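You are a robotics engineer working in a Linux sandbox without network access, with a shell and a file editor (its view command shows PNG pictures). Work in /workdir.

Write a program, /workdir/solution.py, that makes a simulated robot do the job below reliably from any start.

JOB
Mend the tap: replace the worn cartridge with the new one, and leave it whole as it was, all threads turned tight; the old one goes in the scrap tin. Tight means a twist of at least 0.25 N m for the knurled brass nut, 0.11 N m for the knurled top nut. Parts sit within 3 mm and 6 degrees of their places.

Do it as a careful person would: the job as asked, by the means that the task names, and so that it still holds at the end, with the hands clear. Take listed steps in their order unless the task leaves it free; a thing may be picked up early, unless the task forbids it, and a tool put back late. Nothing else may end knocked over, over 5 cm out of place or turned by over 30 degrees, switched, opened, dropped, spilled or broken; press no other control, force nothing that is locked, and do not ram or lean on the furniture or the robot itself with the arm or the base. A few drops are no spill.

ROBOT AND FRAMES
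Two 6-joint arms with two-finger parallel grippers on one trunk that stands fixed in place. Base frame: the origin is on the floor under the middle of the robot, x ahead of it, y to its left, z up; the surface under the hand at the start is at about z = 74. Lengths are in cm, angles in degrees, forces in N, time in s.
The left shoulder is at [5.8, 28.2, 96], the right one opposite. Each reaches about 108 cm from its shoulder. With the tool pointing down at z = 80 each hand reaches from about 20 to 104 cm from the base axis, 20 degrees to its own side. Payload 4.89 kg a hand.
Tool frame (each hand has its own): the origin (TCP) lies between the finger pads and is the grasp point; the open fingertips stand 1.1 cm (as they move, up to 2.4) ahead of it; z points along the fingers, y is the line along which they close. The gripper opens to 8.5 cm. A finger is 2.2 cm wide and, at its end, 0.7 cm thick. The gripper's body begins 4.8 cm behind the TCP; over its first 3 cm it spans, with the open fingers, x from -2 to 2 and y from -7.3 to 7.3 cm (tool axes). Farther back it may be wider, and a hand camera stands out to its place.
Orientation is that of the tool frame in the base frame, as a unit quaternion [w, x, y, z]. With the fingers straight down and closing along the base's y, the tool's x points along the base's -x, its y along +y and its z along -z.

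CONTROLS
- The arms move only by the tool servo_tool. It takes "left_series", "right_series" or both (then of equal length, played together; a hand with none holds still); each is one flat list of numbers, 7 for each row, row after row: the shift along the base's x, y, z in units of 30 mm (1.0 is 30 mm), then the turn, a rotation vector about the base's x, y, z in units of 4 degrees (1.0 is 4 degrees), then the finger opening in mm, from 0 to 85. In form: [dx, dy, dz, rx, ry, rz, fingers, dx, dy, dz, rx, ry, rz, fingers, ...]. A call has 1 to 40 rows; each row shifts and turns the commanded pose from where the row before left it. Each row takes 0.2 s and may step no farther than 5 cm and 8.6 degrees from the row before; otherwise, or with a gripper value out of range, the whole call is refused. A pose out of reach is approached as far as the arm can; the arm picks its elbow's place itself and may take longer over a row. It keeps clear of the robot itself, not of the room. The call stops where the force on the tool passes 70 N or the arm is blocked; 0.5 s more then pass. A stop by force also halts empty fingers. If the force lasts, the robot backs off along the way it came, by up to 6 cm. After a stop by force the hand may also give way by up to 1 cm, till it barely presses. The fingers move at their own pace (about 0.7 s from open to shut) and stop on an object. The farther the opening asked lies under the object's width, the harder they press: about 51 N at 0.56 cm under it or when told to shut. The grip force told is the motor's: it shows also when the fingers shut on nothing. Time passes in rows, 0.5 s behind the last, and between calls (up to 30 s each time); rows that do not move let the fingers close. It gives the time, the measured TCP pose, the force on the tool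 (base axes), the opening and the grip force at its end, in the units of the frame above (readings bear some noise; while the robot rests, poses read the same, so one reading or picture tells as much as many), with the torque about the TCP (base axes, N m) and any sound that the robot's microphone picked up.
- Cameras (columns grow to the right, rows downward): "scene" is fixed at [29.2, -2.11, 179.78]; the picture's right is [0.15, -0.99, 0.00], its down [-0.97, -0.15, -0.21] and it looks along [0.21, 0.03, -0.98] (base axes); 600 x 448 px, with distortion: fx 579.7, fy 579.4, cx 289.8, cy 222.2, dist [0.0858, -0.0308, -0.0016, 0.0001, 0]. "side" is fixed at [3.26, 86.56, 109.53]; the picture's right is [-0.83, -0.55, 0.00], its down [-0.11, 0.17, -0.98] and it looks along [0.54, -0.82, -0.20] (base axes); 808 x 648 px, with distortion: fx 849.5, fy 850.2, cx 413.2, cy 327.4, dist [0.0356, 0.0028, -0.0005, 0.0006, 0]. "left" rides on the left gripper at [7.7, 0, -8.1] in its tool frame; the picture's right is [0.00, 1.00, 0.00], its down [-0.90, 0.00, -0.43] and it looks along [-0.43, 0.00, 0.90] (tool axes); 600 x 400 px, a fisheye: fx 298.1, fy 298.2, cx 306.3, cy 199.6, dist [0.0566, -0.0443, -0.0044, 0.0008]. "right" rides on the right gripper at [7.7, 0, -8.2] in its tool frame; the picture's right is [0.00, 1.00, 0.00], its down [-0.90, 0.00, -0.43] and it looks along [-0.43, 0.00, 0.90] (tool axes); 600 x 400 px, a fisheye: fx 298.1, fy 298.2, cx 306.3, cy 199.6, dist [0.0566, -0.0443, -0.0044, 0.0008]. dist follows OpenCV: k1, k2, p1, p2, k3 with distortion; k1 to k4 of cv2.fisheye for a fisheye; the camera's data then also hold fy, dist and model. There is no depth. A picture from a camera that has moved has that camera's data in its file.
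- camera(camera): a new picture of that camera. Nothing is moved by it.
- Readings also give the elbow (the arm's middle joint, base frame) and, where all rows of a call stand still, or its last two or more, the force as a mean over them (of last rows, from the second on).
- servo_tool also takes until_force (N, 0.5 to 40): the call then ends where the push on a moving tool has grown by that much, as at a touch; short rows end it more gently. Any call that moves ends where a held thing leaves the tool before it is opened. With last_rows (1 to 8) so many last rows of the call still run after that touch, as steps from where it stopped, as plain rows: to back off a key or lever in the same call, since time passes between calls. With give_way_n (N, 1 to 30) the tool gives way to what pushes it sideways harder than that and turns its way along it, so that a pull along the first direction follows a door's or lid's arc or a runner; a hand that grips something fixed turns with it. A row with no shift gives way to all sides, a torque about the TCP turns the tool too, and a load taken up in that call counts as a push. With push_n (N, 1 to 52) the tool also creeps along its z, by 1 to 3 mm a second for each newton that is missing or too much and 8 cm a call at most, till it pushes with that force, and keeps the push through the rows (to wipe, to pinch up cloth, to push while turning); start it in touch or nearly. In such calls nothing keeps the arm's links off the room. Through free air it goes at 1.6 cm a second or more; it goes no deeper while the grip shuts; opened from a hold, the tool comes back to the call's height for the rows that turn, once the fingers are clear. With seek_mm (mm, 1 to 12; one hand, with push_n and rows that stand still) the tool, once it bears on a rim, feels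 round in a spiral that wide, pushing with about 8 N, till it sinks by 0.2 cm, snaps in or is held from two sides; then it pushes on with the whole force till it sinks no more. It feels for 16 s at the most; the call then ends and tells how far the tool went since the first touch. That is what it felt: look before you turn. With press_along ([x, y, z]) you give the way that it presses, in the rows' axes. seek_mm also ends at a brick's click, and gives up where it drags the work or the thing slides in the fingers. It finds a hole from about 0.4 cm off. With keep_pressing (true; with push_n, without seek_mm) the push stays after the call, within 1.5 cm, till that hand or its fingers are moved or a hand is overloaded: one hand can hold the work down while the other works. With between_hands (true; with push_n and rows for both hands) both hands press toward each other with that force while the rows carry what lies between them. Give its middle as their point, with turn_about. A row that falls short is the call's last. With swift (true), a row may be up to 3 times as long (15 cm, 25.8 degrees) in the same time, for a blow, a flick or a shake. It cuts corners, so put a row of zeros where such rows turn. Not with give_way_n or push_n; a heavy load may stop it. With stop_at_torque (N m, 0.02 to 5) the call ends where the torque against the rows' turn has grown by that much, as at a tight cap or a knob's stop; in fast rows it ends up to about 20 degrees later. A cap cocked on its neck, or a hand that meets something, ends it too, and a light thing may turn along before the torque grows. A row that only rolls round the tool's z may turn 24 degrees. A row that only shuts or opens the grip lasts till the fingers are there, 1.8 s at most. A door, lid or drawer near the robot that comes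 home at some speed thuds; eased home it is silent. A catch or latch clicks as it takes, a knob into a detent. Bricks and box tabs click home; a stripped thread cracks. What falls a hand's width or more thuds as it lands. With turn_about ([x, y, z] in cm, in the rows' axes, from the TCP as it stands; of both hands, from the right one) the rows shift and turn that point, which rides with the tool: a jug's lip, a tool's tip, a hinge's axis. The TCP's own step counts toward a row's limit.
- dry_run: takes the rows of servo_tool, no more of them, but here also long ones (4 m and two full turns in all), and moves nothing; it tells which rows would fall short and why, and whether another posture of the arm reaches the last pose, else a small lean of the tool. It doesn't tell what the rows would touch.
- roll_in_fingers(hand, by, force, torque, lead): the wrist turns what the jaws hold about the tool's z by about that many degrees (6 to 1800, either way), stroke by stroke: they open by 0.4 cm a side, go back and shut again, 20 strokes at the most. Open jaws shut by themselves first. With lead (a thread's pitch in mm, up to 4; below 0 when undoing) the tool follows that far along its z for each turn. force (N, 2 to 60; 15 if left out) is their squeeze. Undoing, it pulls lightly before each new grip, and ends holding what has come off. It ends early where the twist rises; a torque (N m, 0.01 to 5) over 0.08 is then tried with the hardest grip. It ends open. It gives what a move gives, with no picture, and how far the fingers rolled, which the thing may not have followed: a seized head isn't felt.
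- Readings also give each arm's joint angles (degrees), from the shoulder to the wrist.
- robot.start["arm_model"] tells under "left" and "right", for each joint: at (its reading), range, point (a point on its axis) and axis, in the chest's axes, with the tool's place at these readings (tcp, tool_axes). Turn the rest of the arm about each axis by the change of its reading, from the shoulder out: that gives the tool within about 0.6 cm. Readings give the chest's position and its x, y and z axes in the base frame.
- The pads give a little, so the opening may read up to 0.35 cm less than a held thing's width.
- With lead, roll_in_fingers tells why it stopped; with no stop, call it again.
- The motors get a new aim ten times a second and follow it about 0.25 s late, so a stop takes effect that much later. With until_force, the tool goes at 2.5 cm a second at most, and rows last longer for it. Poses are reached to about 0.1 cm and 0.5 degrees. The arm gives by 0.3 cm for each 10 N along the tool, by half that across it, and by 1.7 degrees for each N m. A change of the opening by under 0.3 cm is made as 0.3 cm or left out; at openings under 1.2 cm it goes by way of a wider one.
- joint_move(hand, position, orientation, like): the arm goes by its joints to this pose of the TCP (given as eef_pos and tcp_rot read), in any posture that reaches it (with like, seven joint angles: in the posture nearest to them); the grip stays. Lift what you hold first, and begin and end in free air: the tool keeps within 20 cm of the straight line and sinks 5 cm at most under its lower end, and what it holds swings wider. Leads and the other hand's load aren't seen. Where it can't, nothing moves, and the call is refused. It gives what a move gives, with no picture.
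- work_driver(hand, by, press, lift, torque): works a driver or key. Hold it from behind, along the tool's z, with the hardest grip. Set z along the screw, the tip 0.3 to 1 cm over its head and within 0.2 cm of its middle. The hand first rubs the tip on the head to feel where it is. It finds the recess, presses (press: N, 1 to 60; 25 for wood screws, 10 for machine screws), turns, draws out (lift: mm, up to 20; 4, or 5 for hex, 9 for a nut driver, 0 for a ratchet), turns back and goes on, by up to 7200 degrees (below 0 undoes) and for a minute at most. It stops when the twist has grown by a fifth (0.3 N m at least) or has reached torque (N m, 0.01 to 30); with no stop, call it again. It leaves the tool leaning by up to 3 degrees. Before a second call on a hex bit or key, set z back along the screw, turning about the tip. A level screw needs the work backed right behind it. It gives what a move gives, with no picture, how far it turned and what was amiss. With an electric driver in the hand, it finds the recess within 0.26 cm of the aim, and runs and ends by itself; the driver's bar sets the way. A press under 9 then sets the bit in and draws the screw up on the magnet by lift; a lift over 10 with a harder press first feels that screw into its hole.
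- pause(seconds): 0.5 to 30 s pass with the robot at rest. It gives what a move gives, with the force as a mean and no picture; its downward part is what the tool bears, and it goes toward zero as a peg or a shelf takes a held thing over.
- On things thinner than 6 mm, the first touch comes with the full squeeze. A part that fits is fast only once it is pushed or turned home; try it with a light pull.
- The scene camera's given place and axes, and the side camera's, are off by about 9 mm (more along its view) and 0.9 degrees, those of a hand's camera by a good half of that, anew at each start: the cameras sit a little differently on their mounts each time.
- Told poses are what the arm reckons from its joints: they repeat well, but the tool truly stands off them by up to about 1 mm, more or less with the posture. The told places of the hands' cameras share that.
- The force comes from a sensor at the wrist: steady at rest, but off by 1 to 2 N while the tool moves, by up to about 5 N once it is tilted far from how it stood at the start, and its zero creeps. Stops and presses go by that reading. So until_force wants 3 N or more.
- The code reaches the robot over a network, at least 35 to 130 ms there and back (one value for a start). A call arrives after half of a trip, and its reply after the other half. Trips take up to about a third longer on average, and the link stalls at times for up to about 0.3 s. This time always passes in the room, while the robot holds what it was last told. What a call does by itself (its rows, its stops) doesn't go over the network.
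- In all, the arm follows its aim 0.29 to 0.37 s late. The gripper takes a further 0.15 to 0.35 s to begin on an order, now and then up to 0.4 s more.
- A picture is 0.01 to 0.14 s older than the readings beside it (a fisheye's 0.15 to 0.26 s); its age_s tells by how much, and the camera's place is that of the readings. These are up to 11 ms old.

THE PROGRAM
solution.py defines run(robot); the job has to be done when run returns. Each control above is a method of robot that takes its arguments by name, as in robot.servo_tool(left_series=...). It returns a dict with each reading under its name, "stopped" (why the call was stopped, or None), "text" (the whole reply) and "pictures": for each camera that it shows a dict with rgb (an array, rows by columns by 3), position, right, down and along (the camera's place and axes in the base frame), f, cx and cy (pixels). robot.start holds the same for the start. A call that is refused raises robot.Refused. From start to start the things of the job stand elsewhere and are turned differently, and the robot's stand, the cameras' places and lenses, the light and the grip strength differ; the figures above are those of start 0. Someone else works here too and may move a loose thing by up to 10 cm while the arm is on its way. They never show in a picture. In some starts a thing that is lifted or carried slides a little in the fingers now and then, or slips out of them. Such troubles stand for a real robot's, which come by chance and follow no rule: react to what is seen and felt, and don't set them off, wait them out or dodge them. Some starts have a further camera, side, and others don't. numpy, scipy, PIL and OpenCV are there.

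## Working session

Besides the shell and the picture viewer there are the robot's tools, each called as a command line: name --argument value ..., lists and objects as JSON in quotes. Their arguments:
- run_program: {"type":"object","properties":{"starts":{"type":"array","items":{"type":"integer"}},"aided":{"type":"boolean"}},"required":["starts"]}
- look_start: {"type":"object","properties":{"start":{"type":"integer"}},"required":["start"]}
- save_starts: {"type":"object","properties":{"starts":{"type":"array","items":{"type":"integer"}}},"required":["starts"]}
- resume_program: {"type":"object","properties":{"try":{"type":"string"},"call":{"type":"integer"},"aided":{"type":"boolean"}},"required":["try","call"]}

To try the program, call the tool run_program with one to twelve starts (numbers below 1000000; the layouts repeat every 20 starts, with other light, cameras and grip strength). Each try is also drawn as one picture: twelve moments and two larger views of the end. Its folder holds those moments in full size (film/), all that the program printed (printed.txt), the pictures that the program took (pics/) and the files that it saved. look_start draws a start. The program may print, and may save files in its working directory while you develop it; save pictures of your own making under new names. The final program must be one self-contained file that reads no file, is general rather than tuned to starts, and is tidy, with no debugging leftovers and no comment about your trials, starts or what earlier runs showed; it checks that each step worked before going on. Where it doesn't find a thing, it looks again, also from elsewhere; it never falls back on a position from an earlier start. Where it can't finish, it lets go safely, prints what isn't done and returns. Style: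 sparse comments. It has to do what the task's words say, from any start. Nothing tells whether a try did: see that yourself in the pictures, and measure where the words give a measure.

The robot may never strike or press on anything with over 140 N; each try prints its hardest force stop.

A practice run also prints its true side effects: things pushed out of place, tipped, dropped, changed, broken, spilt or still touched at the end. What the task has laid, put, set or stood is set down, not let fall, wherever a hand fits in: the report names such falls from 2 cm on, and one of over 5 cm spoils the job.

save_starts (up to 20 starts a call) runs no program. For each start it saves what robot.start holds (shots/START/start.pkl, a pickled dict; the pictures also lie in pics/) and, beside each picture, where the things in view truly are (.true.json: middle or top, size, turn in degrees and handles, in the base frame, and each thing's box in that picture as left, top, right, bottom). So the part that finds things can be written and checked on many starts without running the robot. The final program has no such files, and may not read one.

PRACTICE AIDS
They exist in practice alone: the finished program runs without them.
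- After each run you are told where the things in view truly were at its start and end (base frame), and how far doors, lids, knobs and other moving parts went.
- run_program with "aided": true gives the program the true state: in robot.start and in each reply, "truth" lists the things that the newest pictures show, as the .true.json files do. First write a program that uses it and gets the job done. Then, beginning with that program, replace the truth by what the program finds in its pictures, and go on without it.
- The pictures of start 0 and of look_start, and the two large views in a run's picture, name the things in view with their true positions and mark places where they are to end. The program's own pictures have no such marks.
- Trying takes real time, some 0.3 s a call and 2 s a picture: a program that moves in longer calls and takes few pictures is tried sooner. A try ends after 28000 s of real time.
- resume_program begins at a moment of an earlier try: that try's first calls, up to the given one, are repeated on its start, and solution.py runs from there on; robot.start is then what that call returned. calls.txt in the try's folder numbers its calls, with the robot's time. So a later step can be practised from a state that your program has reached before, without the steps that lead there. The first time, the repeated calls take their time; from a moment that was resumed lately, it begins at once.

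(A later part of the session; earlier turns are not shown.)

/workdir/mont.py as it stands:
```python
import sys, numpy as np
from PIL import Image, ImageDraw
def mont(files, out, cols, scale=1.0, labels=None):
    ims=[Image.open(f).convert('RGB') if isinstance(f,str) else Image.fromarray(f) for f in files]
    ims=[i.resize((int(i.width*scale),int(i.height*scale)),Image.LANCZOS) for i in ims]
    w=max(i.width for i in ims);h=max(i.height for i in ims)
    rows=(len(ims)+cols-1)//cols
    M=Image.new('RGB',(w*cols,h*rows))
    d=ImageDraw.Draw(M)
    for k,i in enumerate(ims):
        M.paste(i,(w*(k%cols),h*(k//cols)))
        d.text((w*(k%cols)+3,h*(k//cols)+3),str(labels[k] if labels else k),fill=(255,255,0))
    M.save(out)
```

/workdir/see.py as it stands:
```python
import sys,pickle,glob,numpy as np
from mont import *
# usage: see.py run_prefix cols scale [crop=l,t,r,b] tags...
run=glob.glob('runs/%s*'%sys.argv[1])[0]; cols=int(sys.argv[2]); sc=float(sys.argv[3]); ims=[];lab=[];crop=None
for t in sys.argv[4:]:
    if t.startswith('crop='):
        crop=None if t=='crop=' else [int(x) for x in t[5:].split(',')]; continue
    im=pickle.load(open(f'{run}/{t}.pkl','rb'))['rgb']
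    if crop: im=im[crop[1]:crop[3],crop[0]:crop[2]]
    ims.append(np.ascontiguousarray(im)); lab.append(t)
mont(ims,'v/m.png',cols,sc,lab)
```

```bash
cd /workdir; cat runs/010_start0/printed.txt | cut -c1-150 | grep -v "^pic\|stopped in row .* commanded\|^grip 34\|zyx \[ *1.*gap 3.4" | sed "s/'size.*'yaw'/yaw/; s/\[[0-9.]*s\] //"
```

```text
go t 590.0 p [65.12, -17.94, 92.06] zyx [ 0.34 -0.11  0.34] F [0.0, 0.5, -0.3] T [-0.07, -0.01, 0.0] gap 7.04 0.1 stop None pics []
go t 592.3 p [65.07, -18.03, 76.57] zyx [ 0.34 -0.11  0.11] F [0.2, 0.1, -0.1] T [-0.02, 0.02, 0.0] gap 7.04 0.1 stop None pics []
grip 48 t 594.0 p [65.06, -18.03, 76.58] zyx [ 0.34 -0.11  0.11] F [0.2, 0.0, 0.1] T [-0.02, 0.02, 0.01] gap 5.36 38.3 stop None pics []
go t 596.0 p [65.11, -18.0, 93.02] zyx [0.34 0.   0.11] F [0.6, -0.1, -0.8] T [0.02, 0.09, 0.0] gap 5.36 38.7 stop None pics []
go t 598.4 p [57.97, 3.08, 92.95] zyx [ 0.34 -0.23 -0.11] F [0.6, 0.0, -0.6] T [0.0, 0.06, 0.05] gap 5.36 38.6 stop None pics []
go t 599.9 p [58.05, 2.95, 87.56] zyx [-0.23 -0.23 -0.12] F [0.3, 0.2, -0.3] T [-0.03, 0.03, 0.0] gap 5.36 39.0 stop None pics []
       {'name': 'new cartridge', 'centre': [57.9, 3.0, 83.1], yaw: -90.0, 'tilt': 0, 'foot_top_z': [78.5, 87.8]}
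       {'name': 'chrome handle', 'centre': [47.7, 22.0, 74.9], yaw: -90.0, 'tilt': 0, 'foot_top_z': [74.0, 75.8]}
       {'name': 'knurled brass nut', 'centre': [58.0, 3.0, 83.0], yaw: -94.0, 'tilt': 0, 'foot_top_z': [82.0, 84.1]}
       {'name': 'chrome dome', 'centre': [58.0, 3.0, 86.5], yaw: -91.0, 'tilt': 0, 'foot_top_z': [84.9, 88.0]}
       {'name': 'knurled top nut', 'centre': [64.0, -8.0, 74.8], yaw: -150.0, 'tilt': 0, 'foot_top_z': [74.0, 75.5]}
       {'name': 'worn cartridge', 'centre': [51.8, -14.5, 79.0], yaw: -90.0, 'tilt': 0, 'foot_top_z': [74.4, 83.7]}
       {'name': 'scrap tin', 'centre': [52.0, -14.5, 75.4], yaw: -90.0, 'tilt': 0, 'foot_top_z': [74.0, 76.8]}
go t 604.1 p [58.04, 2.94, 84.53] zyx [-0.23 -0.23 -0.  ] F [0.5, 0.0, 0.9] T [0.02, 0.05, 0.01] gap 5.36 38.5 stop stopped in row 17 (right ha
       {'name': 'chrome dome', 'centre': [58.0, 3.0, 83.5], yaw: -91.0, 'tilt': 0, 'foot_top_z': [81.9, 85.0]}
rows t 605.6 p [58.04, 2.94, 84.53] zyx [-0.23 -0.23 -0.  ] F [0.6, 0.3, 2.4] T [-0.02, 0.08, 0.0] gap 5.36 38.5 stop None pics []
rows t 606.9 p [58.04, 2.96, 84.52] zyx [-0.23 -0.23 -0.  ] F [-0.5, -0.4, 6.8] T [0.0, 0.06, 0.01] gap 5.36 38.8 stop None pics []
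rows t 608.2 p [58.05, 2.97, 84.52] zyx [-0.23 -0.23 -0.  ] F [-0.9, -0.8, 9.2] T [-0.01, 0.11, 0.0] gap 5.36 38.5 stop None pics []
rows t 609.5 p [58.05, 2.98, 84.51] zyx [-0.23 -0.23 -0.  ] F [-1.9, -1.5, 13.3] T [-0.04, 0.14, 0.01] gap 5.36 39.0 stop None pics []
rows t 610.8 p [58.05, 2.95, 84.51] zyx [-0.23 -0.23  0.11] F [-2.5, -0.2, 15.4] T [-0.01, 0.14, 0.0] gap 5.36 38.8 stop None pics []
rows t 612.1 p [58.06, 2.98, 84.5] zyx [-0.23 -0.34 -0.  ] F [-3.4, -2.2, 19.6] T [-0.06, 0.16, 0.0] gap 5.36 38.3 stop None pics []
rows t 613.4 p [58.01, 2.95, 84.4] zyx [-0.23 -0.23  0.11] F [-5.1, -1.4, 20.3] T [-0.05, 0.24, -0.02] gap 5.36 38.5 stop None pics []
     ['heard: snap']
rows t 614.7 p [58.01, 2.96, 84.4] zyx [-0.23 -0.34 -0.12] F [-4.4, -3.3, 24.3] T [-0.13, 0.26, -0.03] gap 5.36 38.1 stop None pics []
       {'name': 'chrome dome', 'centre': [58.0, 3.0, 83.3], yaw: -91.0, 'tilt': 0, 'foot_top_z': [81.8, 84.9]}
grip 70 t 617.0 p [58.01, 2.96, 84.4] zyx [-0.23 -0.23 -0.12] F [0.6, 0.1, -0.2] T [-0.02, 0.09, 0.0] gap 7.08 0.1 stop None pics []
go t 618.3 p [58.04, 2.97, 91.92] zyx [-0.34  0.34 -0.11] F [0.2, 0.1, -0.7] T [-0.01, 0.02, 0.01] gap 7.08 0.0 stop None pics []
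go t 620.6 p [50.91, 22.01, 92.95] zyx [0.23 0.   0.11] F [0.1, 0.2, -0.4] T [-0.02, 0.0, 0.01] gap 5.56 0.1 stop None pics []
go t 622.9 p [51.1, 21.94, 76.56] zyx [0.23 0.   0.34] F [0.5, 0.2, 0.0] T [-0.03, 0.08, 0.01] gap 5.56 0.0 stop None pics []
grip 35 t 625.0 p [51.1, 21.95, 76.58] zyx [0.23 0.   0.23] F [0.5, 0.2, 2.8] T [-0.09, 0.08, 0.0] gap 4.0 29.8 stop None pics []
go t 626.6 p [50.95, 22.08, 91.11] zyx [ 0.23 -0.34  0.46] F [-0.1, -0.1, -0.1] T [0.02, -0.03, 0.0] gap 3.56 0.0 stop stopped in row 6 (right 
go t 628.7 p [58.05, 2.91, 93.0] zyx [0.23 0.34 0.23] F [0.3, 0.2, -0.3] T [-0.01, 0.04, 0.0] gap 3.56 0.0 stop None pics []
go t 630.0 p [57.95, 3.03, 90.81] zyx [-0.34 -0.34 -0.34] F [0.1, 0.4, 0.0] T [-0.05, 0.01, 0.01] gap 3.56 0.1 stop None pics []
       {'name': 'chrome handle', 'centre': [49.8, 22.7, 74.9], yaw: -74.0, 'tilt': 0, 'foot_top_z': [74.0, 75.8]}
go t 634.9 p [58.02, 3.02, 87.05] zyx [-0.34 -0.34 -0.34] F [0.1, 0.0, 1.0] T [-0.01, 0.08, 0.03] gap 3.56 0.2 stop stopped in row 21 (right ha
grip 55 t 636.4 p [58.02, 3.02, 87.05] zyx [-0.34 -0.34 -0.34] F [0.2, 0.1, -0.1] T [-0.01, 0.05, 0.02] gap 5.56 0.0 stop None pics []
go t 637.5 p [57.99, 3.02, 92.99] zyx [0.11 0.23 0.23] F [0.4, 0.2, -0.8] T [-0.03, 0.05, 0.0] gap 5.56 0.0 stop None pics []
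go t 639.3 p [63.99, -8.02, 93.06] zyx [ 0.11 -0.34  0.  ] F [0.1, 0.5, -0.2] T [-0.07, 0.02, 0.0] gap 4.04 0.0 stop None pics []
go t 641.6 p [64.0, -8.01, 76.43] zyx [ 0.11 -0.34 -0.11] F [0.3, 0.1, 0.3] T [-0.02, 0.02, 0.01] gap 4.04 0.1 stop None pics []
grip 22 t 643.5 p [63.99, -8.01, 76.44] zyx [ 0.11 -0.34 -0.11] F [0.2, 0.1, 0.3] T [-0.04, 0.01, 0.01] gap 2.44 18.9 stop None pics []
go t 645.4 p [63.97, -8.04, 93.07] zyx [ 0.11 -0.34 -0.11] F [0.1, 0.4, -0.6] T [-0.06, 0.0, 0.0] gap 2.44 19.4 stop None pics []
go t 647.1 p [57.97, 3.11, 92.95] zyx [0.11 0.23 0.11] F [0.6, -0.3, -0.5] T [0.04, 0.08, 0.02] gap 2.48 18.0 stop None pics []
go t 651.2 p [58.05, 2.97, 90.97] zyx [119.49  -0.12   0.2 ] F [0.4, 0.0, -0.3] T [0.02, 0.06, 0.0] gap 2.48 17.9 stop None pics []
       {'name': 'knurled top nut', 'centre': [58.1, 3.0, 89.3], yaw: -27.0, 'tilt': 0, 'foot_top_z': [88.5, 90.1]}
go t 653.8 p [58.0, 2.96, 89.63] zyx [ 1.1933e+02 -2.0000e-02  2.6000e-01] F [-0.1, 0.6, 0.6] T [-0.01, -0.01, -0.02] gap 2.48 17.9 stop stoppe
       {'name': 'knurled top nut', 'centre': [58.0, 3.0, 88.0], yaw: -26.0, 'tilt': 0, 'foot_top_z': [87.2, 88.7]}
go t 655.2 p [58.0, 2.96, 89.63] zyx [119.9   -0.27   0.24] F [-0.1, 0.2, 2.9] T [-0.06, 0.04, -0.03] gap 2.48 18.2 stop None pics []
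roll t 658.0 p [57.98, 2.97, 89.59] zyx [-0.46 -0.35  0.34] F [0.8, 0.8, -0.2] T [-0.14, 0.0, 0.02] gap 2.48 17.6 stop None pics []
       {'name': 'knurled top nut', 'centre': [58.0, 3.0, 87.9], yaw: -145.0, 'tilt': 0, 'foot_top_z': [87.2, 88.7]}
grip 22 t 663.6 p [58.0, 2.94, 89.55] zyx [120.16  -0.21   0.14] F [0.2, -2.8, -0.1] T [-0.05, 0.04, 0.01] gap 2.48 18.7 stop None pics []
roll t 665.5 p [58.0, 2.93, 89.53] zyx [ 0.   -0.23  0.23] F [0.5, -3.0, 0.2] T [-0.16, -0.01, 0.03] gap 2.48 18.5 stop None pics []
       {'name': 'knurled top nut', 'centre': [58.0, 3.0, 87.9], yaw: 95.0, 'tilt': 0, 'foot_top_z': [87.1, 88.6]}
grip 22 t 671.1 p [57.95, 3.0, 89.41] zyx [ 1.201e+02 -7.000e-02  3.600e-01] F [0.6, 0.3, -0.1] T [-0.02, 0.12, 0.02] gap 2.48 18.0 stop None p
roll t 673.0 p [58.05, 2.95, 89.36] zyx [-0.34 -0.12  0.46] F [4.0, -2.7, -0.3] T [-0.14, -0.03, 0.05] gap 2.48 18.0 stop None pics []
       {'name': 'knurled top nut', 'centre': [58.0, 3.0, 87.9], yaw: -26.0, 'tilt': 0, 'foot_top_z': [87.1, 88.6]}
grip 22 t 679.2 p [58.01, 2.96, 89.44] zyx [ 1.2e+02 -1.0e-01 -6.0e-02] F [-0.3, -2.8, -0.4] T [-0.09, 0.01, -0.01] gap 2.48 18.4 stop None pic
roll t 681.3 p [58.02, 2.97, 89.41] zyx [-0.12 -0.23 -0.46] F [-0.8, -2.8, 0.0] T [-0.06, 0.02, 0.02] gap 2.48 18.2 stop None pics []
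       {'name': 'knurled top nut', 'centre': [58.0, 3.0, 87.8], yaw: -146.0, 'tilt': 0, 'foot_top_z': [87.1, 88.6]}
grip 22 t 687.2 p [58.02, 2.95, 89.39] zyx [ 1.1984e+02  6.0000e-02 -1.0000e-01] F [0.5, 0.5, -0.2] T [-0.06, 0.08, 0.01] gap 2.48 18.8 stop No
roll t 689.9 p [58.01, 2.95, 89.36] zyx [-0.23  0.11  0.11] F [0.7, 0.4, -2.2] T [0.01, 0.04, -0.01] gap 2.48 19.2 stop None pics []
       {'name': 'knurled top nut', 'centre': [58.0, 3.0, 87.8], yaw: 94.0, 'tilt': 0, 'foot_top_z': [87.0, 88.5]}
grip 22 t 696.3 p [58.0, 2.93, 89.32] zyx [120.    -0.14  -0.21] F [0.2, -2.4, -0.1] T [-0.07, 0.0, 0.01] gap 2.48 18.8 stop None pics []
roll t 699.1 p [57.97, 2.95, 89.29] zyx [-0.   -0.46 -0.46] F [0.1, 0.5, -2.9] T [0.0, 0.02, 0.02] gap 2.48 18.1 stop None pics []
       {'name': 'knurled top nut', 'centre': [58.0, 3.0, 87.8], yaw: -26.0, 'tilt': 0, 'foot_top_z': [87.0, 88.5]}
grip 22 t 705.3 p [57.95, 3.04, 89.28] zyx [ 1.1949e+02 -2.6000e-01 -2.0000e-02] F [0.8, 0.5, 0.0] T [-0.04, 0.16, -0.01] gap 2.48 18.5 stop No
roll t 707.2 p [58.09, 2.96, 89.25] zyx [-0.57 -0.46 -0.  ] F [4.6, -1.5, -0.3] T [-0.12, -0.07, 0.02] gap 2.48 18.4 stop None pics []
       {'name': 'knurled top nut', 'centre': [58.0, 3.0, 87.7], yaw: -146.0, 'tilt': 0, 'foot_top_z': [87.0, 88.5]}
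grip 22 t 713.5 p [57.95, 3.02, 89.31] zyx [120.     0.28   0.43] F [-2.9, 2.0, -0.2] T [0.01, 0.03, -0.03] gap 2.48 18.2 stop None pics []
roll t 716.2 p [58.09, 2.94, 89.29] zyx [-0.23  0.46  0.34] F [3.1, -1.9, 0.0] T [-0.05, -0.05, 0.01] gap 2.48 18.0 stop None pics []
       {'name': 'knurled top nut', 'centre': [58.0, 3.0, 87.7], yaw: 95.0, 'tilt': 0, 'foot_top_z': [86.9, 88.4]}
grip 22 t 722.0 p [58.0, 2.97, 89.27] zyx [119.49  -0.12   0.2 ] F [0.6, 0.3, -0.1] T [-0.03, 0.07, 0.03] gap 2.48 18.3 stop None pics []
roll t 723.9 p [58.04, 2.95, 89.23] zyx [-0.11 -0.11  0.11] F [0.7, -0.2, 0.2] T [0.0, 0.07, 0.0] gap 2.48 19.0 stop None pics []
       {'name': 'knurled top nut', 'centre': [58.0, 3.0, 87.7], yaw: -25.0, 'tilt': 0, 'foot_top_z': [86.9, 88.4]}
grip 22 t 729.6 p [57.98, 3.0, 89.3] zyx [ 1.199e+02 -4.000e-02 -1.600e-01] F [0.2, 0.2, 0.0] T [-0.02, -0.02, -0.02] gap 2.48 18.9 stop None p
roll t 732.0 p [58.05, 2.96, 89.26] zyx [-0.34 -0.11 -0.34] F [3.4, 1.2, -0.2] T [-0.04, 0.04, 0.04] gap 2.48 18.8 stop None pics []
       {'name': 'knurled top nut', 'centre': [58.0, 3.0, 87.6], yaw: -146.0, 'tilt': 0, 'foot_top_z': [86.9, 88.4]}
grip 22 t 738.0 p [58.0, 2.97, 89.25] zyx [119.74  -0.3   -0.17] F [0.3, 0.3, 0.0] T [-0.04, 0.0, 0.0] gap 2.48 18.5 stop None pics []
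roll t 739.9 p [58.01, 2.97, 89.21] zyx [-0.34 -0.23 -0.23] F [0.1, -0.5, 0.1] T [0.1, 0.06, -0.01] gap 2.48 17.7 stop None pics []
       {'name': 'knurled top nut', 'centre': [58.0, 3.0, 87.6], yaw: 95.0, 'tilt': 0, 'foot_top_z': [86.8, 88.3]}
grip 22 t 745.4 p [58.0, 2.99, 89.22] zyx [ 1.1974e+02 -1.0000e-01 -6.0000e-02] F [0.2, -0.2, 0.3] T [-0.01, 0.08, -0.01] gap 2.48 18.1 stop No
roll t 747.7 p [58.02, 2.97, 89.17] zyx [-0.12 -0.23 -0.23] F [0.2, 0.2, 0.1] T [-0.03, 0.03, 0.01] gap 2.48 18.4 stop None pics []
       {'name': 'knurled top nut', 'centre': [58.0, 3.0, 87.6], yaw: -26.0, 'tilt': 0, 'foot_top_z': [86.8, 88.3]}
grip 22 t 753.4 p [57.96, 3.03, 89.09] zyx [ 1.1974e+02 -6.0000e-02  1.0000e-01] F [-2.9, -0.9, 0.3] T [0.01, -0.01, 0.0] gap 2.48 17.5 stop No
roll t 755.3 p [58.09, 2.96, 89.05] zyx [-0.46 -0.23  0.11] F [4.1, -0.4, -0.2] T [-0.11, 0.0, 0.03] gap 2.48 18.1 stop None pics []
       {'name': 'knurled top nut', 'centre': [58.0, 3.0, 87.5], yaw: -145.0, 'tilt': 0, 'foot_top_z': [86.8, 88.3]}
grip 22 t 760.7 p [57.97, 2.99, 89.03] zyx [ 1.1974e+02 -1.0000e-01 -6.0000e-02] F [0.1, -2.8, 0.1] T [-0.03, 0.01, 0.0] gap 2.48 17.5 stop Non
roll t 763.0 p [58.03, 2.98, 88.99] zyx [-1.03  0.   -0.23] F [-0.1, -3.7, 0.2] T [0.01, -0.04, 0.01] gap 2.48 18.2 stop None pics []
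       {'name': 'knurled top nut', 'centre': [58.0, 3.0, 87.5], yaw: 94.0, 'tilt': 0, 'foot_top_z': [86.7, 88.2]}
grip 22 t 768.5 p [57.97, 2.98, 89.14] zyx [120.1   -0.3   -0.17] F [0.3, 0.2, 0.4] T [-0.02, 0.03, 0.01] gap 2.48 17.9 stop None pics []
grip 15 t 773.0 p [57.98, 2.97, 89.03] zyx [119.59   0.24   0.27] F [0.1, 0.2, 0.3] T [-0.02, 0.01, 0.0] gap 2.48 43.7 stop None pics []
step t 774.1 p [57.98, 2.97, 89.03] zyx [115.73   0.23   0.28] F [0.5, -0.1, -0.1] T [0.02, 0.03, -0.01] gap 2.48 43.5 stop None pics []
       {'name': 'knurled top nut', 'centre': [58.0, 3.0, 87.5], yaw: 90.0, 'tilt': 0, 'foot_top_z': [86.7, 88.2]}
step t 775.3 p [57.98, 2.97, 89.02] zyx [112.02   0.22   0.29] F [0.3, -0.3, 0.3] T [0.04, 0.0, -0.01] gap 2.48 43.6 stop None pics []
       {'name': 'knurled top nut', 'centre': [58.0, 3.0, 87.5], yaw: 87.0, 'tilt': 0, 'foot_top_z': [86.7, 88.2]}
step t 776.5 p [57.98, 2.97, 89.02] zyx [107.82   0.21   0.3 ] F [0.5, -0.3, -0.2] T [0.05, 0.04, 0.02] gap 2.48 43.5 stop None pics []
       {'name': 'knurled top nut', 'centre': [58.0, 3.0, 87.5], yaw: 82.0, 'tilt': 0, 'foot_top_z': [86.7, 88.2]}
step t 777.8 p [57.98, 2.97, 89.02] zyx [103.9   0.2   0.3] F [0.3, 0.2, -0.1] T [-0.06, 0.01, 0.01] gap 2.48 44.0 stop None pics []
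       {'name': 'knurled top nut', 'centre': [58.0, 3.0, 87.5], yaw: 78.0, 'tilt': 0, 'foot_top_z': [86.7, 88.2]}
step t 779.0 p [57.98, 2.97, 89.02] zyx [99.9   0.12  0.4 ] F [0.6, 0.6, -0.2] T [-0.07, 0.05, 0.01] gap 2.48 42.8 stop None pics []
       {'name': 'knurled top nut', 'centre': [58.0, 3.0, 87.5], yaw: 74.0, 'tilt': 0, 'foot_top_z': [86.7, 88.2]}
step t 780.3 p [57.98, 2.97, 89.02] zyx [95.84  0.1   0.4 ] F [0.5, -0.1, 0.1] T [0.03, 0.03, 0.0] gap 2.48 43.9 stop None pics []
       {'name': 'knurled top nut', 'centre': [58.0, 3.0, 87.5], yaw: 70.0, 'tilt': 0, 'foot_top_z': [86.7, 88.2]}
step t 781.5 p [57.99, 2.97, 89.02] zyx [9.194e+01 9.000e-02 4.000e-01] F [0.4, 0.3, -0.2] T [-0.04, 0.01, 0.0] gap 2.48 44.3 stop None pics []
       {'name': 'knurled top nut', 'centre': [58.0, 3.0, 87.5], yaw: 67.0, 'tilt': 0, 'foot_top_z': [86.7, 88.2]}
step t 782.7 p [57.99, 2.97, 89.02] zyx [8.773e+01 7.000e-02 4.100e-01] F [0.4, -0.1, -0.1] T [0.03, 0.02, 0.03] gap 2.48 44.3 stop None pics [
       {'name': 'knurled top nut', 'centre': [58.0, 3.0, 87.5], yaw: 62.0, 'tilt': 0, 'foot_top_z': [86.7, 88.2]}
step t 783.9 p [57.99, 2.97, 89.02] zyx [8.4e+01 6.0e-02 4.1e-01] F [0.4, 0.1, 0.1] T [-0.01, 0.0, 0.0] gap 2.48 43.9 stop None pics []
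       {'name': 'knurled top nut', 'centre': [58.0, 3.0, 87.5], yaw: 58.0, 'tilt': 0, 'foot_top_z': [86.7, 88.2]}
step t 785.2 p [57.99, 2.97, 89.02] zyx [7.977e+01 4.000e-02 4.100e-01] F [0.5, 0.3, 0.1] T [-0.03, 0.05, -0.02] gap 2.48 43.6 stop None pics [
       {'name': 'knurled top nut', 'centre': [58.0, 3.0, 87.5], yaw: 54.0, 'tilt': 0, 'foot_top_z': [86.7, 88.2]}
step t 786.4 p [57.99, 2.97, 89.01] zyx [7.587e+01 3.000e-02 4.100e-01] F [0.3, 0.1, -0.2] T [-0.02, 0.02, -0.01] gap 2.48 43.7 stop None pics 
       {'name': 'knurled top nut', 'centre': [58.0, 3.0, 87.5], yaw: 50.0, 'tilt': 0, 'foot_top_z': [86.7, 88.2]}
step t 787.7 p [57.99, 2.97, 89.01] zyx [7.186e+01 2.000e-02 4.100e-01] F [0.4, 0.3, -0.1] T [-0.02, 0.04, 0.0] gap 2.48 44.0 stop None pics []
       {'name': 'knurled top nut', 'centre': [58.0, 3.0, 87.5], yaw: 46.0, 'tilt': 0, 'foot_top_z': [86.7, 88.2]}
step t 788.9 p [57.99, 2.96, 89.01] zyx [68.08  0.    0.41] F [0.3, 0.1, 0.0] T [-0.01, -0.01, 0.03] gap 2.48 43.5 stop None pics []
       {'name': 'knurled top nut', 'centre': [58.0, 3.0, 87.5], yaw: 43.0, 'tilt': 0, 'foot_top_z': [86.7, 88.2]}
step t 790.2 p [57.99, 2.96, 89.01] zyx [63.91 -0.07  0.32] F [0.4, 0.1, -0.1] T [-0.02, 0.0, 0.02] gap 2.48 43.9 stop None pics []
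       {'name': 'knurled top nut', 'centre': [58.0, 3.0, 87.5], yaw: 38.0, 'tilt': 0, 'foot_top_z': [86.7, 88.2]}
step t 791.4 p [58.0, 2.96, 89.01] zyx [60.   -0.13  0.47] F [0.5, 0.2, -0.6] T [-0.02, 0.01, 0.01] gap 2.48 43.5 stop None pics []
       {'name': 'knurled top nut', 'centre': [58.0, 3.0, 87.5], yaw: 34.0, 'tilt': 0, 'foot_top_z': [86.7, 88.2]}
step t 792.6 p [58.0, 2.96, 89.01] zyx [55.95 -0.2   0.36] F [0.7, 0.0, -0.1] T [-0.02, 0.05, 0.0] gap 2.48 43.2 stop None pics []
       {'name': 'knurled top nut', 'centre': [58.0, 3.0, 87.5], yaw: 30.0, 'tilt': 0, 'foot_top_z': [86.7, 88.2]}
step t 793.9 p [58.0, 2.96, 89.01] zyx [51.95 -0.21  0.36] F [0.4, 0.0, 0.0] T [0.0, 0.01, 0.01] gap 2.48 44.2 stop None pics []
       {'name': 'knurled top nut', 'centre': [58.0, 3.0, 87.5], yaw: 27.0, 'tilt': 0, 'foot_top_z': [86.7, 88.2]}
step t 795.1 p [58.0, 2.96, 89.01] zyx [47.9  -0.22  0.35] F [0.8, 0.0, 0.2] T [0.02, 0.07, 0.0] gap 2.48 44.2 stop None pics []
       {'name': 'knurled top nut', 'centre': [58.0, 3.0, 87.5], yaw: 22.0, 'tilt': 0, 'foot_top_z': [86.7, 88.2]}
step t 796.4 p [58.0, 2.96, 89.0] zyx [43.79 -0.23  0.34] F [0.3, 0.0, -0.1] T [0.01, 0.01, -0.01] gap 2.48 43.8 stop None pics []
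       {'name': 'knurled top nut', 'centre': [58.0, 3.0, 87.5], yaw: 18.0, 'tilt': 0, 'foot_top_z': [86.7, 88.2]}
step t 797.6 p [58.0, 2.96, 89.0] zyx [39.99 -0.24  0.33] F [0.2, 0.3, -0.1] T [-0.05, -0.02, -0.03] gap 2.48 43.5 stop None pics []
       {'name': 'knurled top nut', 'centre': [58.0, 3.0, 87.5], yaw: 14.0, 'tilt': 0, 'foot_top_z': [86.7, 88.2]}
```

```bash
cd /workdir && grep -n -A3 "t 626.6" runs/010_start0/printed.txt | cut -c1-400; sed -n 450,460p runs/010_start0/calls.txt; ls runs/010_start0/film; python3 see.py 010 3 1.0 i0 i2 i3 i4 i7 i8
```

```text
36:go [2.5s] t 626.6 p [50.95, 22.08, 91.11] zyx [ 0.23 -0.34  0.46] F [-0.1, -0.1, -0.1] T [0.02, -0.03, 0.0] gap 3.56 0.0 stop stopped in row 6 (right hand): the held thing left the tool; the commanded pose is now the measured one pics []
37-     ['stopped in row 6 (right hand): the held thing left the tool; the commanded pose is now the measured one']
38-go [2.0s] t 628.7 p [58.05, 2.91, 93.0] zyx [0.23 0.34 0.23] F [0.3, 0.2, -0.3] T [-0.01, 0.04, 0.0] gap 3.56 0.0 stop None pics []
39-go [1.3s] t 630.0 p [57.95, 3.03, 90.81] zyx [-0.34 -0.34 -0.34] F [0.1, 0.4, 0.0] T [-0.05, 0.01, 0.01] gap 3.56 0.1 stop None pics []
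450 613.4 s servo_tool
451 614.7 s servo_tool
452 614.8 s camera
453 617.0 s servo_tool
454 618.3 s servo_tool
455 618.5 s camera
456 620.6 s servo_tool
457 622.9 s servo_tool
458 625.0 s servo_tool
459 626.6 s servo_tool
460 628.7 s servo_tool
00_451s.png
01_475s.png
02_501s.png
03_527s.png
04_556s.png
05_586s.png
06_617s.png
07_651s.png
08_686s.png
09_722s.png
10_761s.png
11_798s.png
```

View /workdir/runs/010_start0/film.png

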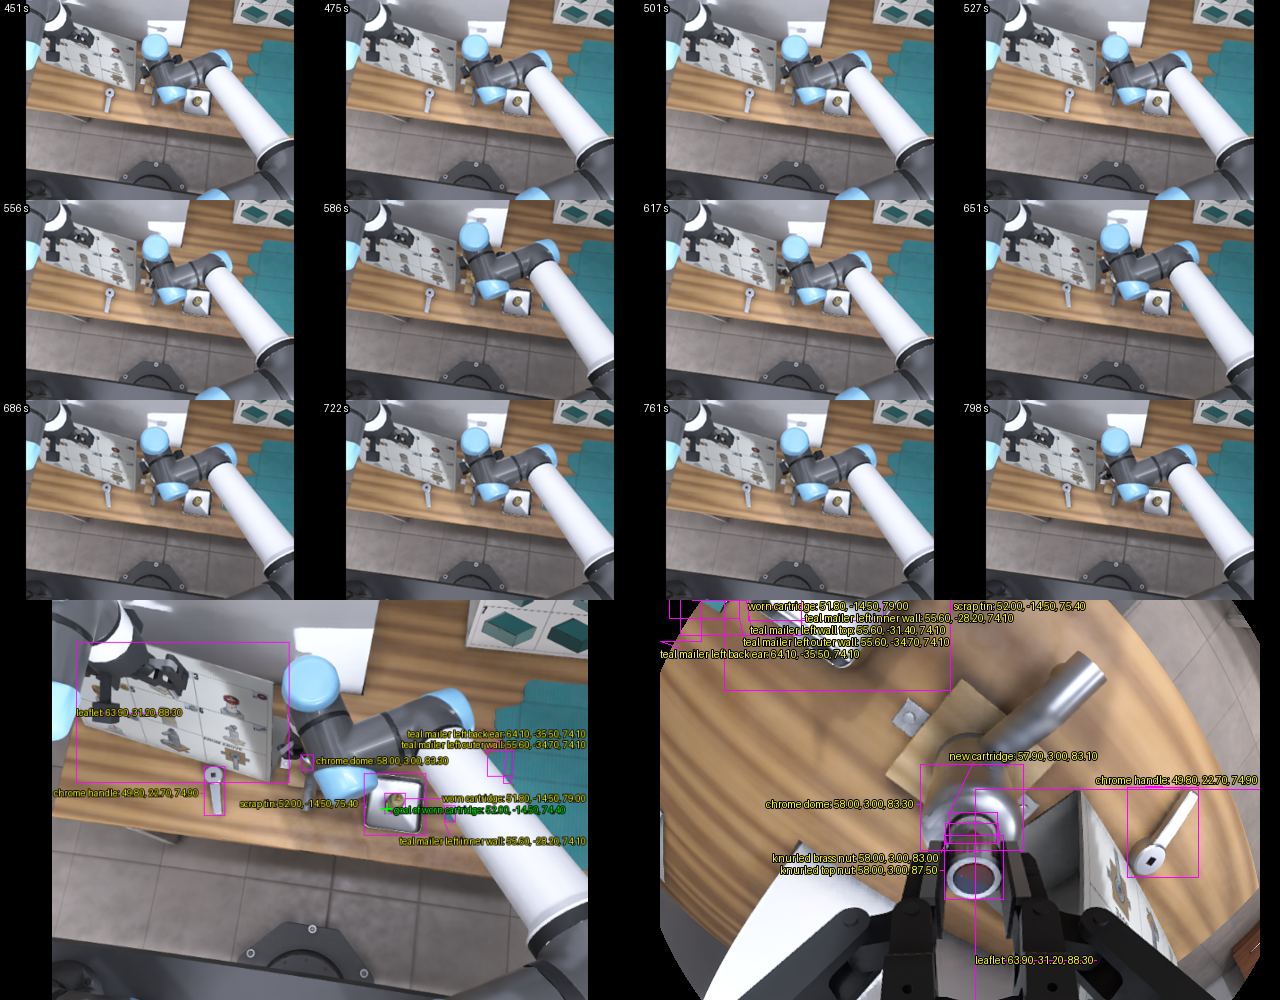

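```bash
cd /workdir; ls; cat dev.py; cat see.py; cat mont.py; ls runs; ls shots/0 shots/0/pics; cat shots/0/pics/*scene*.true.json
```

```text
dev.py
mont.py
pics
runs
see.py
shots
solution.py
start0
v
import numpy as np, pickle, time
from scipy.spatial.transform import Rotation as Rot
DOWN=np.array([[-1.,0,0],[0,1,0],[0,0,-1]])
def Rz(a): return Rot.from_euler('z',a,degrees=True).as_matrix()
def Ry(a): return Rot.from_euler('y',a,degrees=True).as_matrix()
def Rx(a): return Rot.from_euler('x',a,degrees=True).as_matrix()
def q2R(q): return Rot.from_quat([q[1],q[2],q[3],q[0]]).as_matrix()
class H:
    def __init__(s,robot,side,gap=85):
        s.r=robot; s.side=side; s.last=robot.start; s.gap=gap; s.n=0; s.log=[]
    @property
    def p(s): return np.array(s.last[s.side+'_eef_pos'],float)
    @property
    def R(s): return q2R(s.last[s.side+'_tcp_rot'])
    def show(s,tag,r):
        d=s.side
        yaw=Rot.from_matrix(s.R@DOWN.T).as_euler('zyx',degrees=True).round(2)
        print(tag,'t',r.get('clock'),'p',r[d+'_eef_pos'],'zyx',yaw,'F',r[d+'_ft_force'],'T',r[d+'_wrist_torque'],'gap',r[d+'_finger_gap'],r[d+'_grip_force'],'stop',r['stopped'],'pics',list(r.get('pictures',{}) or {}))
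        extra=[l for l in r['text'].split('\n') if not l.startswith(('left_','right_','clock','chest')) and 'joints allow' not in l]
        if extra: print('    ',extra)
    def rows(s,rows,tag='rows',**k):
        t=time.time()
        r=s.r.servo_tool(**{s.side+'_series':[float(x) for row in rows for x in row]},**k)
        s.last=r; s.gap=rows[-1][6]; s.show(tag+' [%.1fs]'%(time.time()-t),r); return r
    def go(s,p=None,R=None,gap=None,step=3.,rstep=8.,hold=0,tag='go',**k):
        p=s.p if p is None else np.array(p,float); R=s.R if R is None else R
        d=p-s.p; w=Rot.from_matrix(R@s.R.T).as_rotvec(degrees=True)
        n=int(max(1,np.ceil(np.linalg.norm(d)/step),np.ceil(np.linalg.norm(w)/rstep)))
        g=s.gap if gap is None else gap
        rows=[[*(d/n/3),*(w/n/4),g]]*n+[[0]*6+[g]]*hold
        for i in range(0,len(rows),40): r=s.rows(rows[i:i+40],tag,**k)
        return r
    def grip(s,gap,**k): return s.rows([[0]*6+[gap]],'grip %g'%gap,**k)
    def call(s,name,**k):
        t=time.time()
        r=getattr(s.r,name)(**k); s.last=r; s.show(name+str(k)+' [%.1fs]'%(time.time()-t),r); return r
    def pic(s,tag,cam=None):
        t=time.time()
        r=s.r.camera(camera=cam or s.side)
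        P=r['pictures'][cam or s.side]
        d=dict(P); d['p']=s.p; d['R']=s.R; d['truth']=r.get('truth'); d['gap']=s.last[s.side+'_finger_gap']
        pickle.dump(d,open('%s.pkl'%tag,'wb'))
        print('pic',tag,'[%.1fs]'%(time.time()-t),[k for k in r if k not in('pictures','text')] if s.n==0 else '')
        s.n+=1
        for t in r.get('truth') or []:
            if isinstance(t,dict) and 'centre' in t:
                key=str({k:v for k,v in t.items() if k!='box'})
                if key in s.log: continue
                s.log.append(key)
            if isinstance(t,dict) and 'centre' in t and not any(w in t['name'] for w in('mailer','lamp','leaflet')): print('      ',{k:v for k,v in t.items() if k!='box'})
        return r
def truth(r,name):
    for t in r['truth']:
        if t['name']==name and 'centre' in t: return t
def roll(h,deg,gap=None,tag='roll',**k):
    g=h.gap if gap is None else gap
    n=int(np.ceil(abs(deg)/23.5)); z=-h.R[:,2]
    return h.rows([[0,0,0,*(z*deg/n/4),g]]*n,tag,**k)
def yaw(h): return Rot.from_matrix(h.R@DOWN.T).as_euler('zyx',degrees=True)[0]
import sys,pickle,glob,numpy as np
from mont import *
# usage: see.py run_prefix cols scale [crop=l,t,r,b] tags...
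run=glob.glob('runs/%s*'%sys.argv[1])[0]; cols=int(sys.argv[2]); sc=float(sys.argv[3]); ims=[];lab=[];crop=None
for t in sys.argv[4:]:
    if t.startswith('crop='):
        crop=None if t=='crop=' else [int(x) for x in t[5:].split(',')]; continue
    im=pickle.load(open(f'{run}/{t}.pkl','rb'))['rgb']
    if crop: im=im[crop[1]:crop[3],crop[0]:crop[2]]
    ims.append(np.ascontiguousarray(im)); lab.append(t)
mont(ims,'v/m.png',cols,sc,lab)
import sys, numpy as np
from PIL import Image, ImageDraw
def mont(files, out, cols, scale=1.0, labels=None):
    ims=[Image.open(f).convert('RGB') if isinstance(f,str) else Image.fromarray(f) for f in files]
    ims=[i.resize((int(i.width*scale),int(i.height*scale)),Image.LANCZOS) for i in ims]
    w=max(i.width for i in ims);h=max(i.height for i in ims)
    rows=(len(ims)+cols-1)//cols
    M=Image.new('RGB',(w*cols,h*rows))
    d=ImageDraw.Draw(M)
    for k,i in enumerate(ims):
        M.paste(i,(w*(k%cols),h*(k//cols)))
        d.text((w*(k%cols)+3,h*(k//cols)+3),str(labels[k] if labels else k),fill=(255,255,0))
    M.save(out)
002_start0
003_start0
004_start0
005_start0
006_start0
007_start0
008_start0
009_start0
010_start0
shots/0:
pics
start.pkl

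shots/0/pics:
000_left.json
000_left.png
000_left.true.json
000_right.json
000_right.png
000_right.true.json
000_scene.json
000_scene.png
000_scene.true.json
000_side.json
000_side.png
000_side.true.json
{"time_s": 0.0, "things": [{"name": "new cartridge", "centre": [46.3, 0.2, 78.6], "size": [3.5, 3.8, 9.3], "yaw": 37.0, "tilt": 0, "foot_top_z": [74.0, 83.3], "box": [289, 236, 309, 259]}, {"name": "chrome handle", "centre": [54.8, 3.0, 86.0], "size": [4.0, 10.5, 1.8], "yaw": -90.0, "tilt": 0, "foot_top_z": [85.1, 86.9], "box": [280, 156, 304, 217]}, {"name": "chrome dome", "centre": [58.0, 3.0, 83.3], "size": [5.4, 5.4, 3.0], "yaw": -90.0, "tilt": 0, "foot_top_z": [81.8, 84.9], "box": [277, 160, 308, 190]}, {"name": "knurled top nut", "centre": [58.0, 3.0, 87.7], "size": [2.5, 2.5, 1.5], "yaw": -90.0, "tilt": 0, "foot_top_z": [86.9, 88.4], "box": [285, 158, 300, 174]}, {"name": "scrap tin", "top": [52.0, -14.5, 74.4], "size": [10.6, 10.6], "yaw": -90.0}, {"name": "wall lamp plug", "centre": [74.8, 36.2, 112.2], "size": [3.4, 3.8, 4.3], "yaw": -90.0, "tilt": 90, "foot_top_z": [110.3, 114.1]}, {"name": "leaflet", "centre": [63.9, 31.2, 88.3], "size": [42.0, 14.5, 28.7], "yaw": -100.0, "tilt": 0, "foot_top_z": [74.0, 102.7], "box": [27, 48, 269, 205]}, {"name": "wall lamp cord", "centre": [74.5, 29.5, 134.3], "corners": [[74.7, 23.4, 154.5], [74.2, 36.2, 114.2], [74.2, 36.2, 114.2], [74.7, 23.4, 154.5]], "top_z": 154.5}, {"name": "teal mailer left inner wall", "centre": [55.6, -28.2, 74.1], "handles": [[55.6, -26.1, 74.1]], "moves": "turns", "axis": [1.0, 0.0, 0.0], "pivot": [55.6, -31.1, 74.1], "now": 0.0, "shut_open": [90.0, 0.0], "box": [439, 193, 476, 252]}, {"name": "teal mailer left wall top", "centre": [55.6, -31.4, 74.1], "moves": "turns", "axis": [1.0, 0.0, 0.0],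 "pivot": [55.6, -31.8, 74.1], "now": 0.0, "shut_open": [90.0, 0.0], "box": [471, 195, 480, 252]}, {"name": "teal mailer left outer wall", "centre": [55.6, -34.7, 74.1], "moves": "turns", "axis": [1.0, 0.0, 0.0], "pivot": [55.6, -37.7, 74.1], "now": -0.0, "shut_open": [90.0, 0.0], "box": [474, 193, 513, 258]}, {"name": "teal mailer left front ear", "centre": [47.1, -35.5, 74.1], "handles": [[47.5, -33.6, 74.1]], "moves": "turns", "axis": [1.0, 0.0, 0.0], "pivot": [46.9, -38.0, 74.1], "now": -0.0, "shut_open": [90.0, 0.0], "box": [478, 256, 510, 289]}, {"name": "scrap tin", "centre": [52.0, -14.5, 75.4], "size": [11.5, 11.5, 2.8], "yaw": -90.0, "tilt": 0, "foot_top_z": [74.0, 76.8], "box": [349, 194, 418, 263]}, {"name": "teal mailer left back ear", "centre": [64.1, -35.5, 74.1], "handles": [[63.7, -33.6, 74.1]], "moves": "turns", "axis": [1.0, 0.0, 0.0], "pivot": [64.3, -38.0, 74.1], "now": 0.0, "shut_open": [90.0, 0.0], "box": [485, 173, 515, 197]}, {"name": "teal mailer", "centre": [55.6, -47.0, 74.1], "size": [18.6, 11.3, 0.3], "yaw": -90.0, "tilt": 0, "foot_top_z": [74.0, 74.3], "box": [507, 197, 563, 265]}, {"name": "teal mailer front wall", "centre": [47.0, -47.0, 74.1], "moves": "turns", "axis": [0.0, 1.0, 0.0], "pivot": [49.9, -47.0, 74.1], "now": 0.0, "shut_open": [90.0, 0.0], "box": [507, 258, 603, 304]}]}
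```

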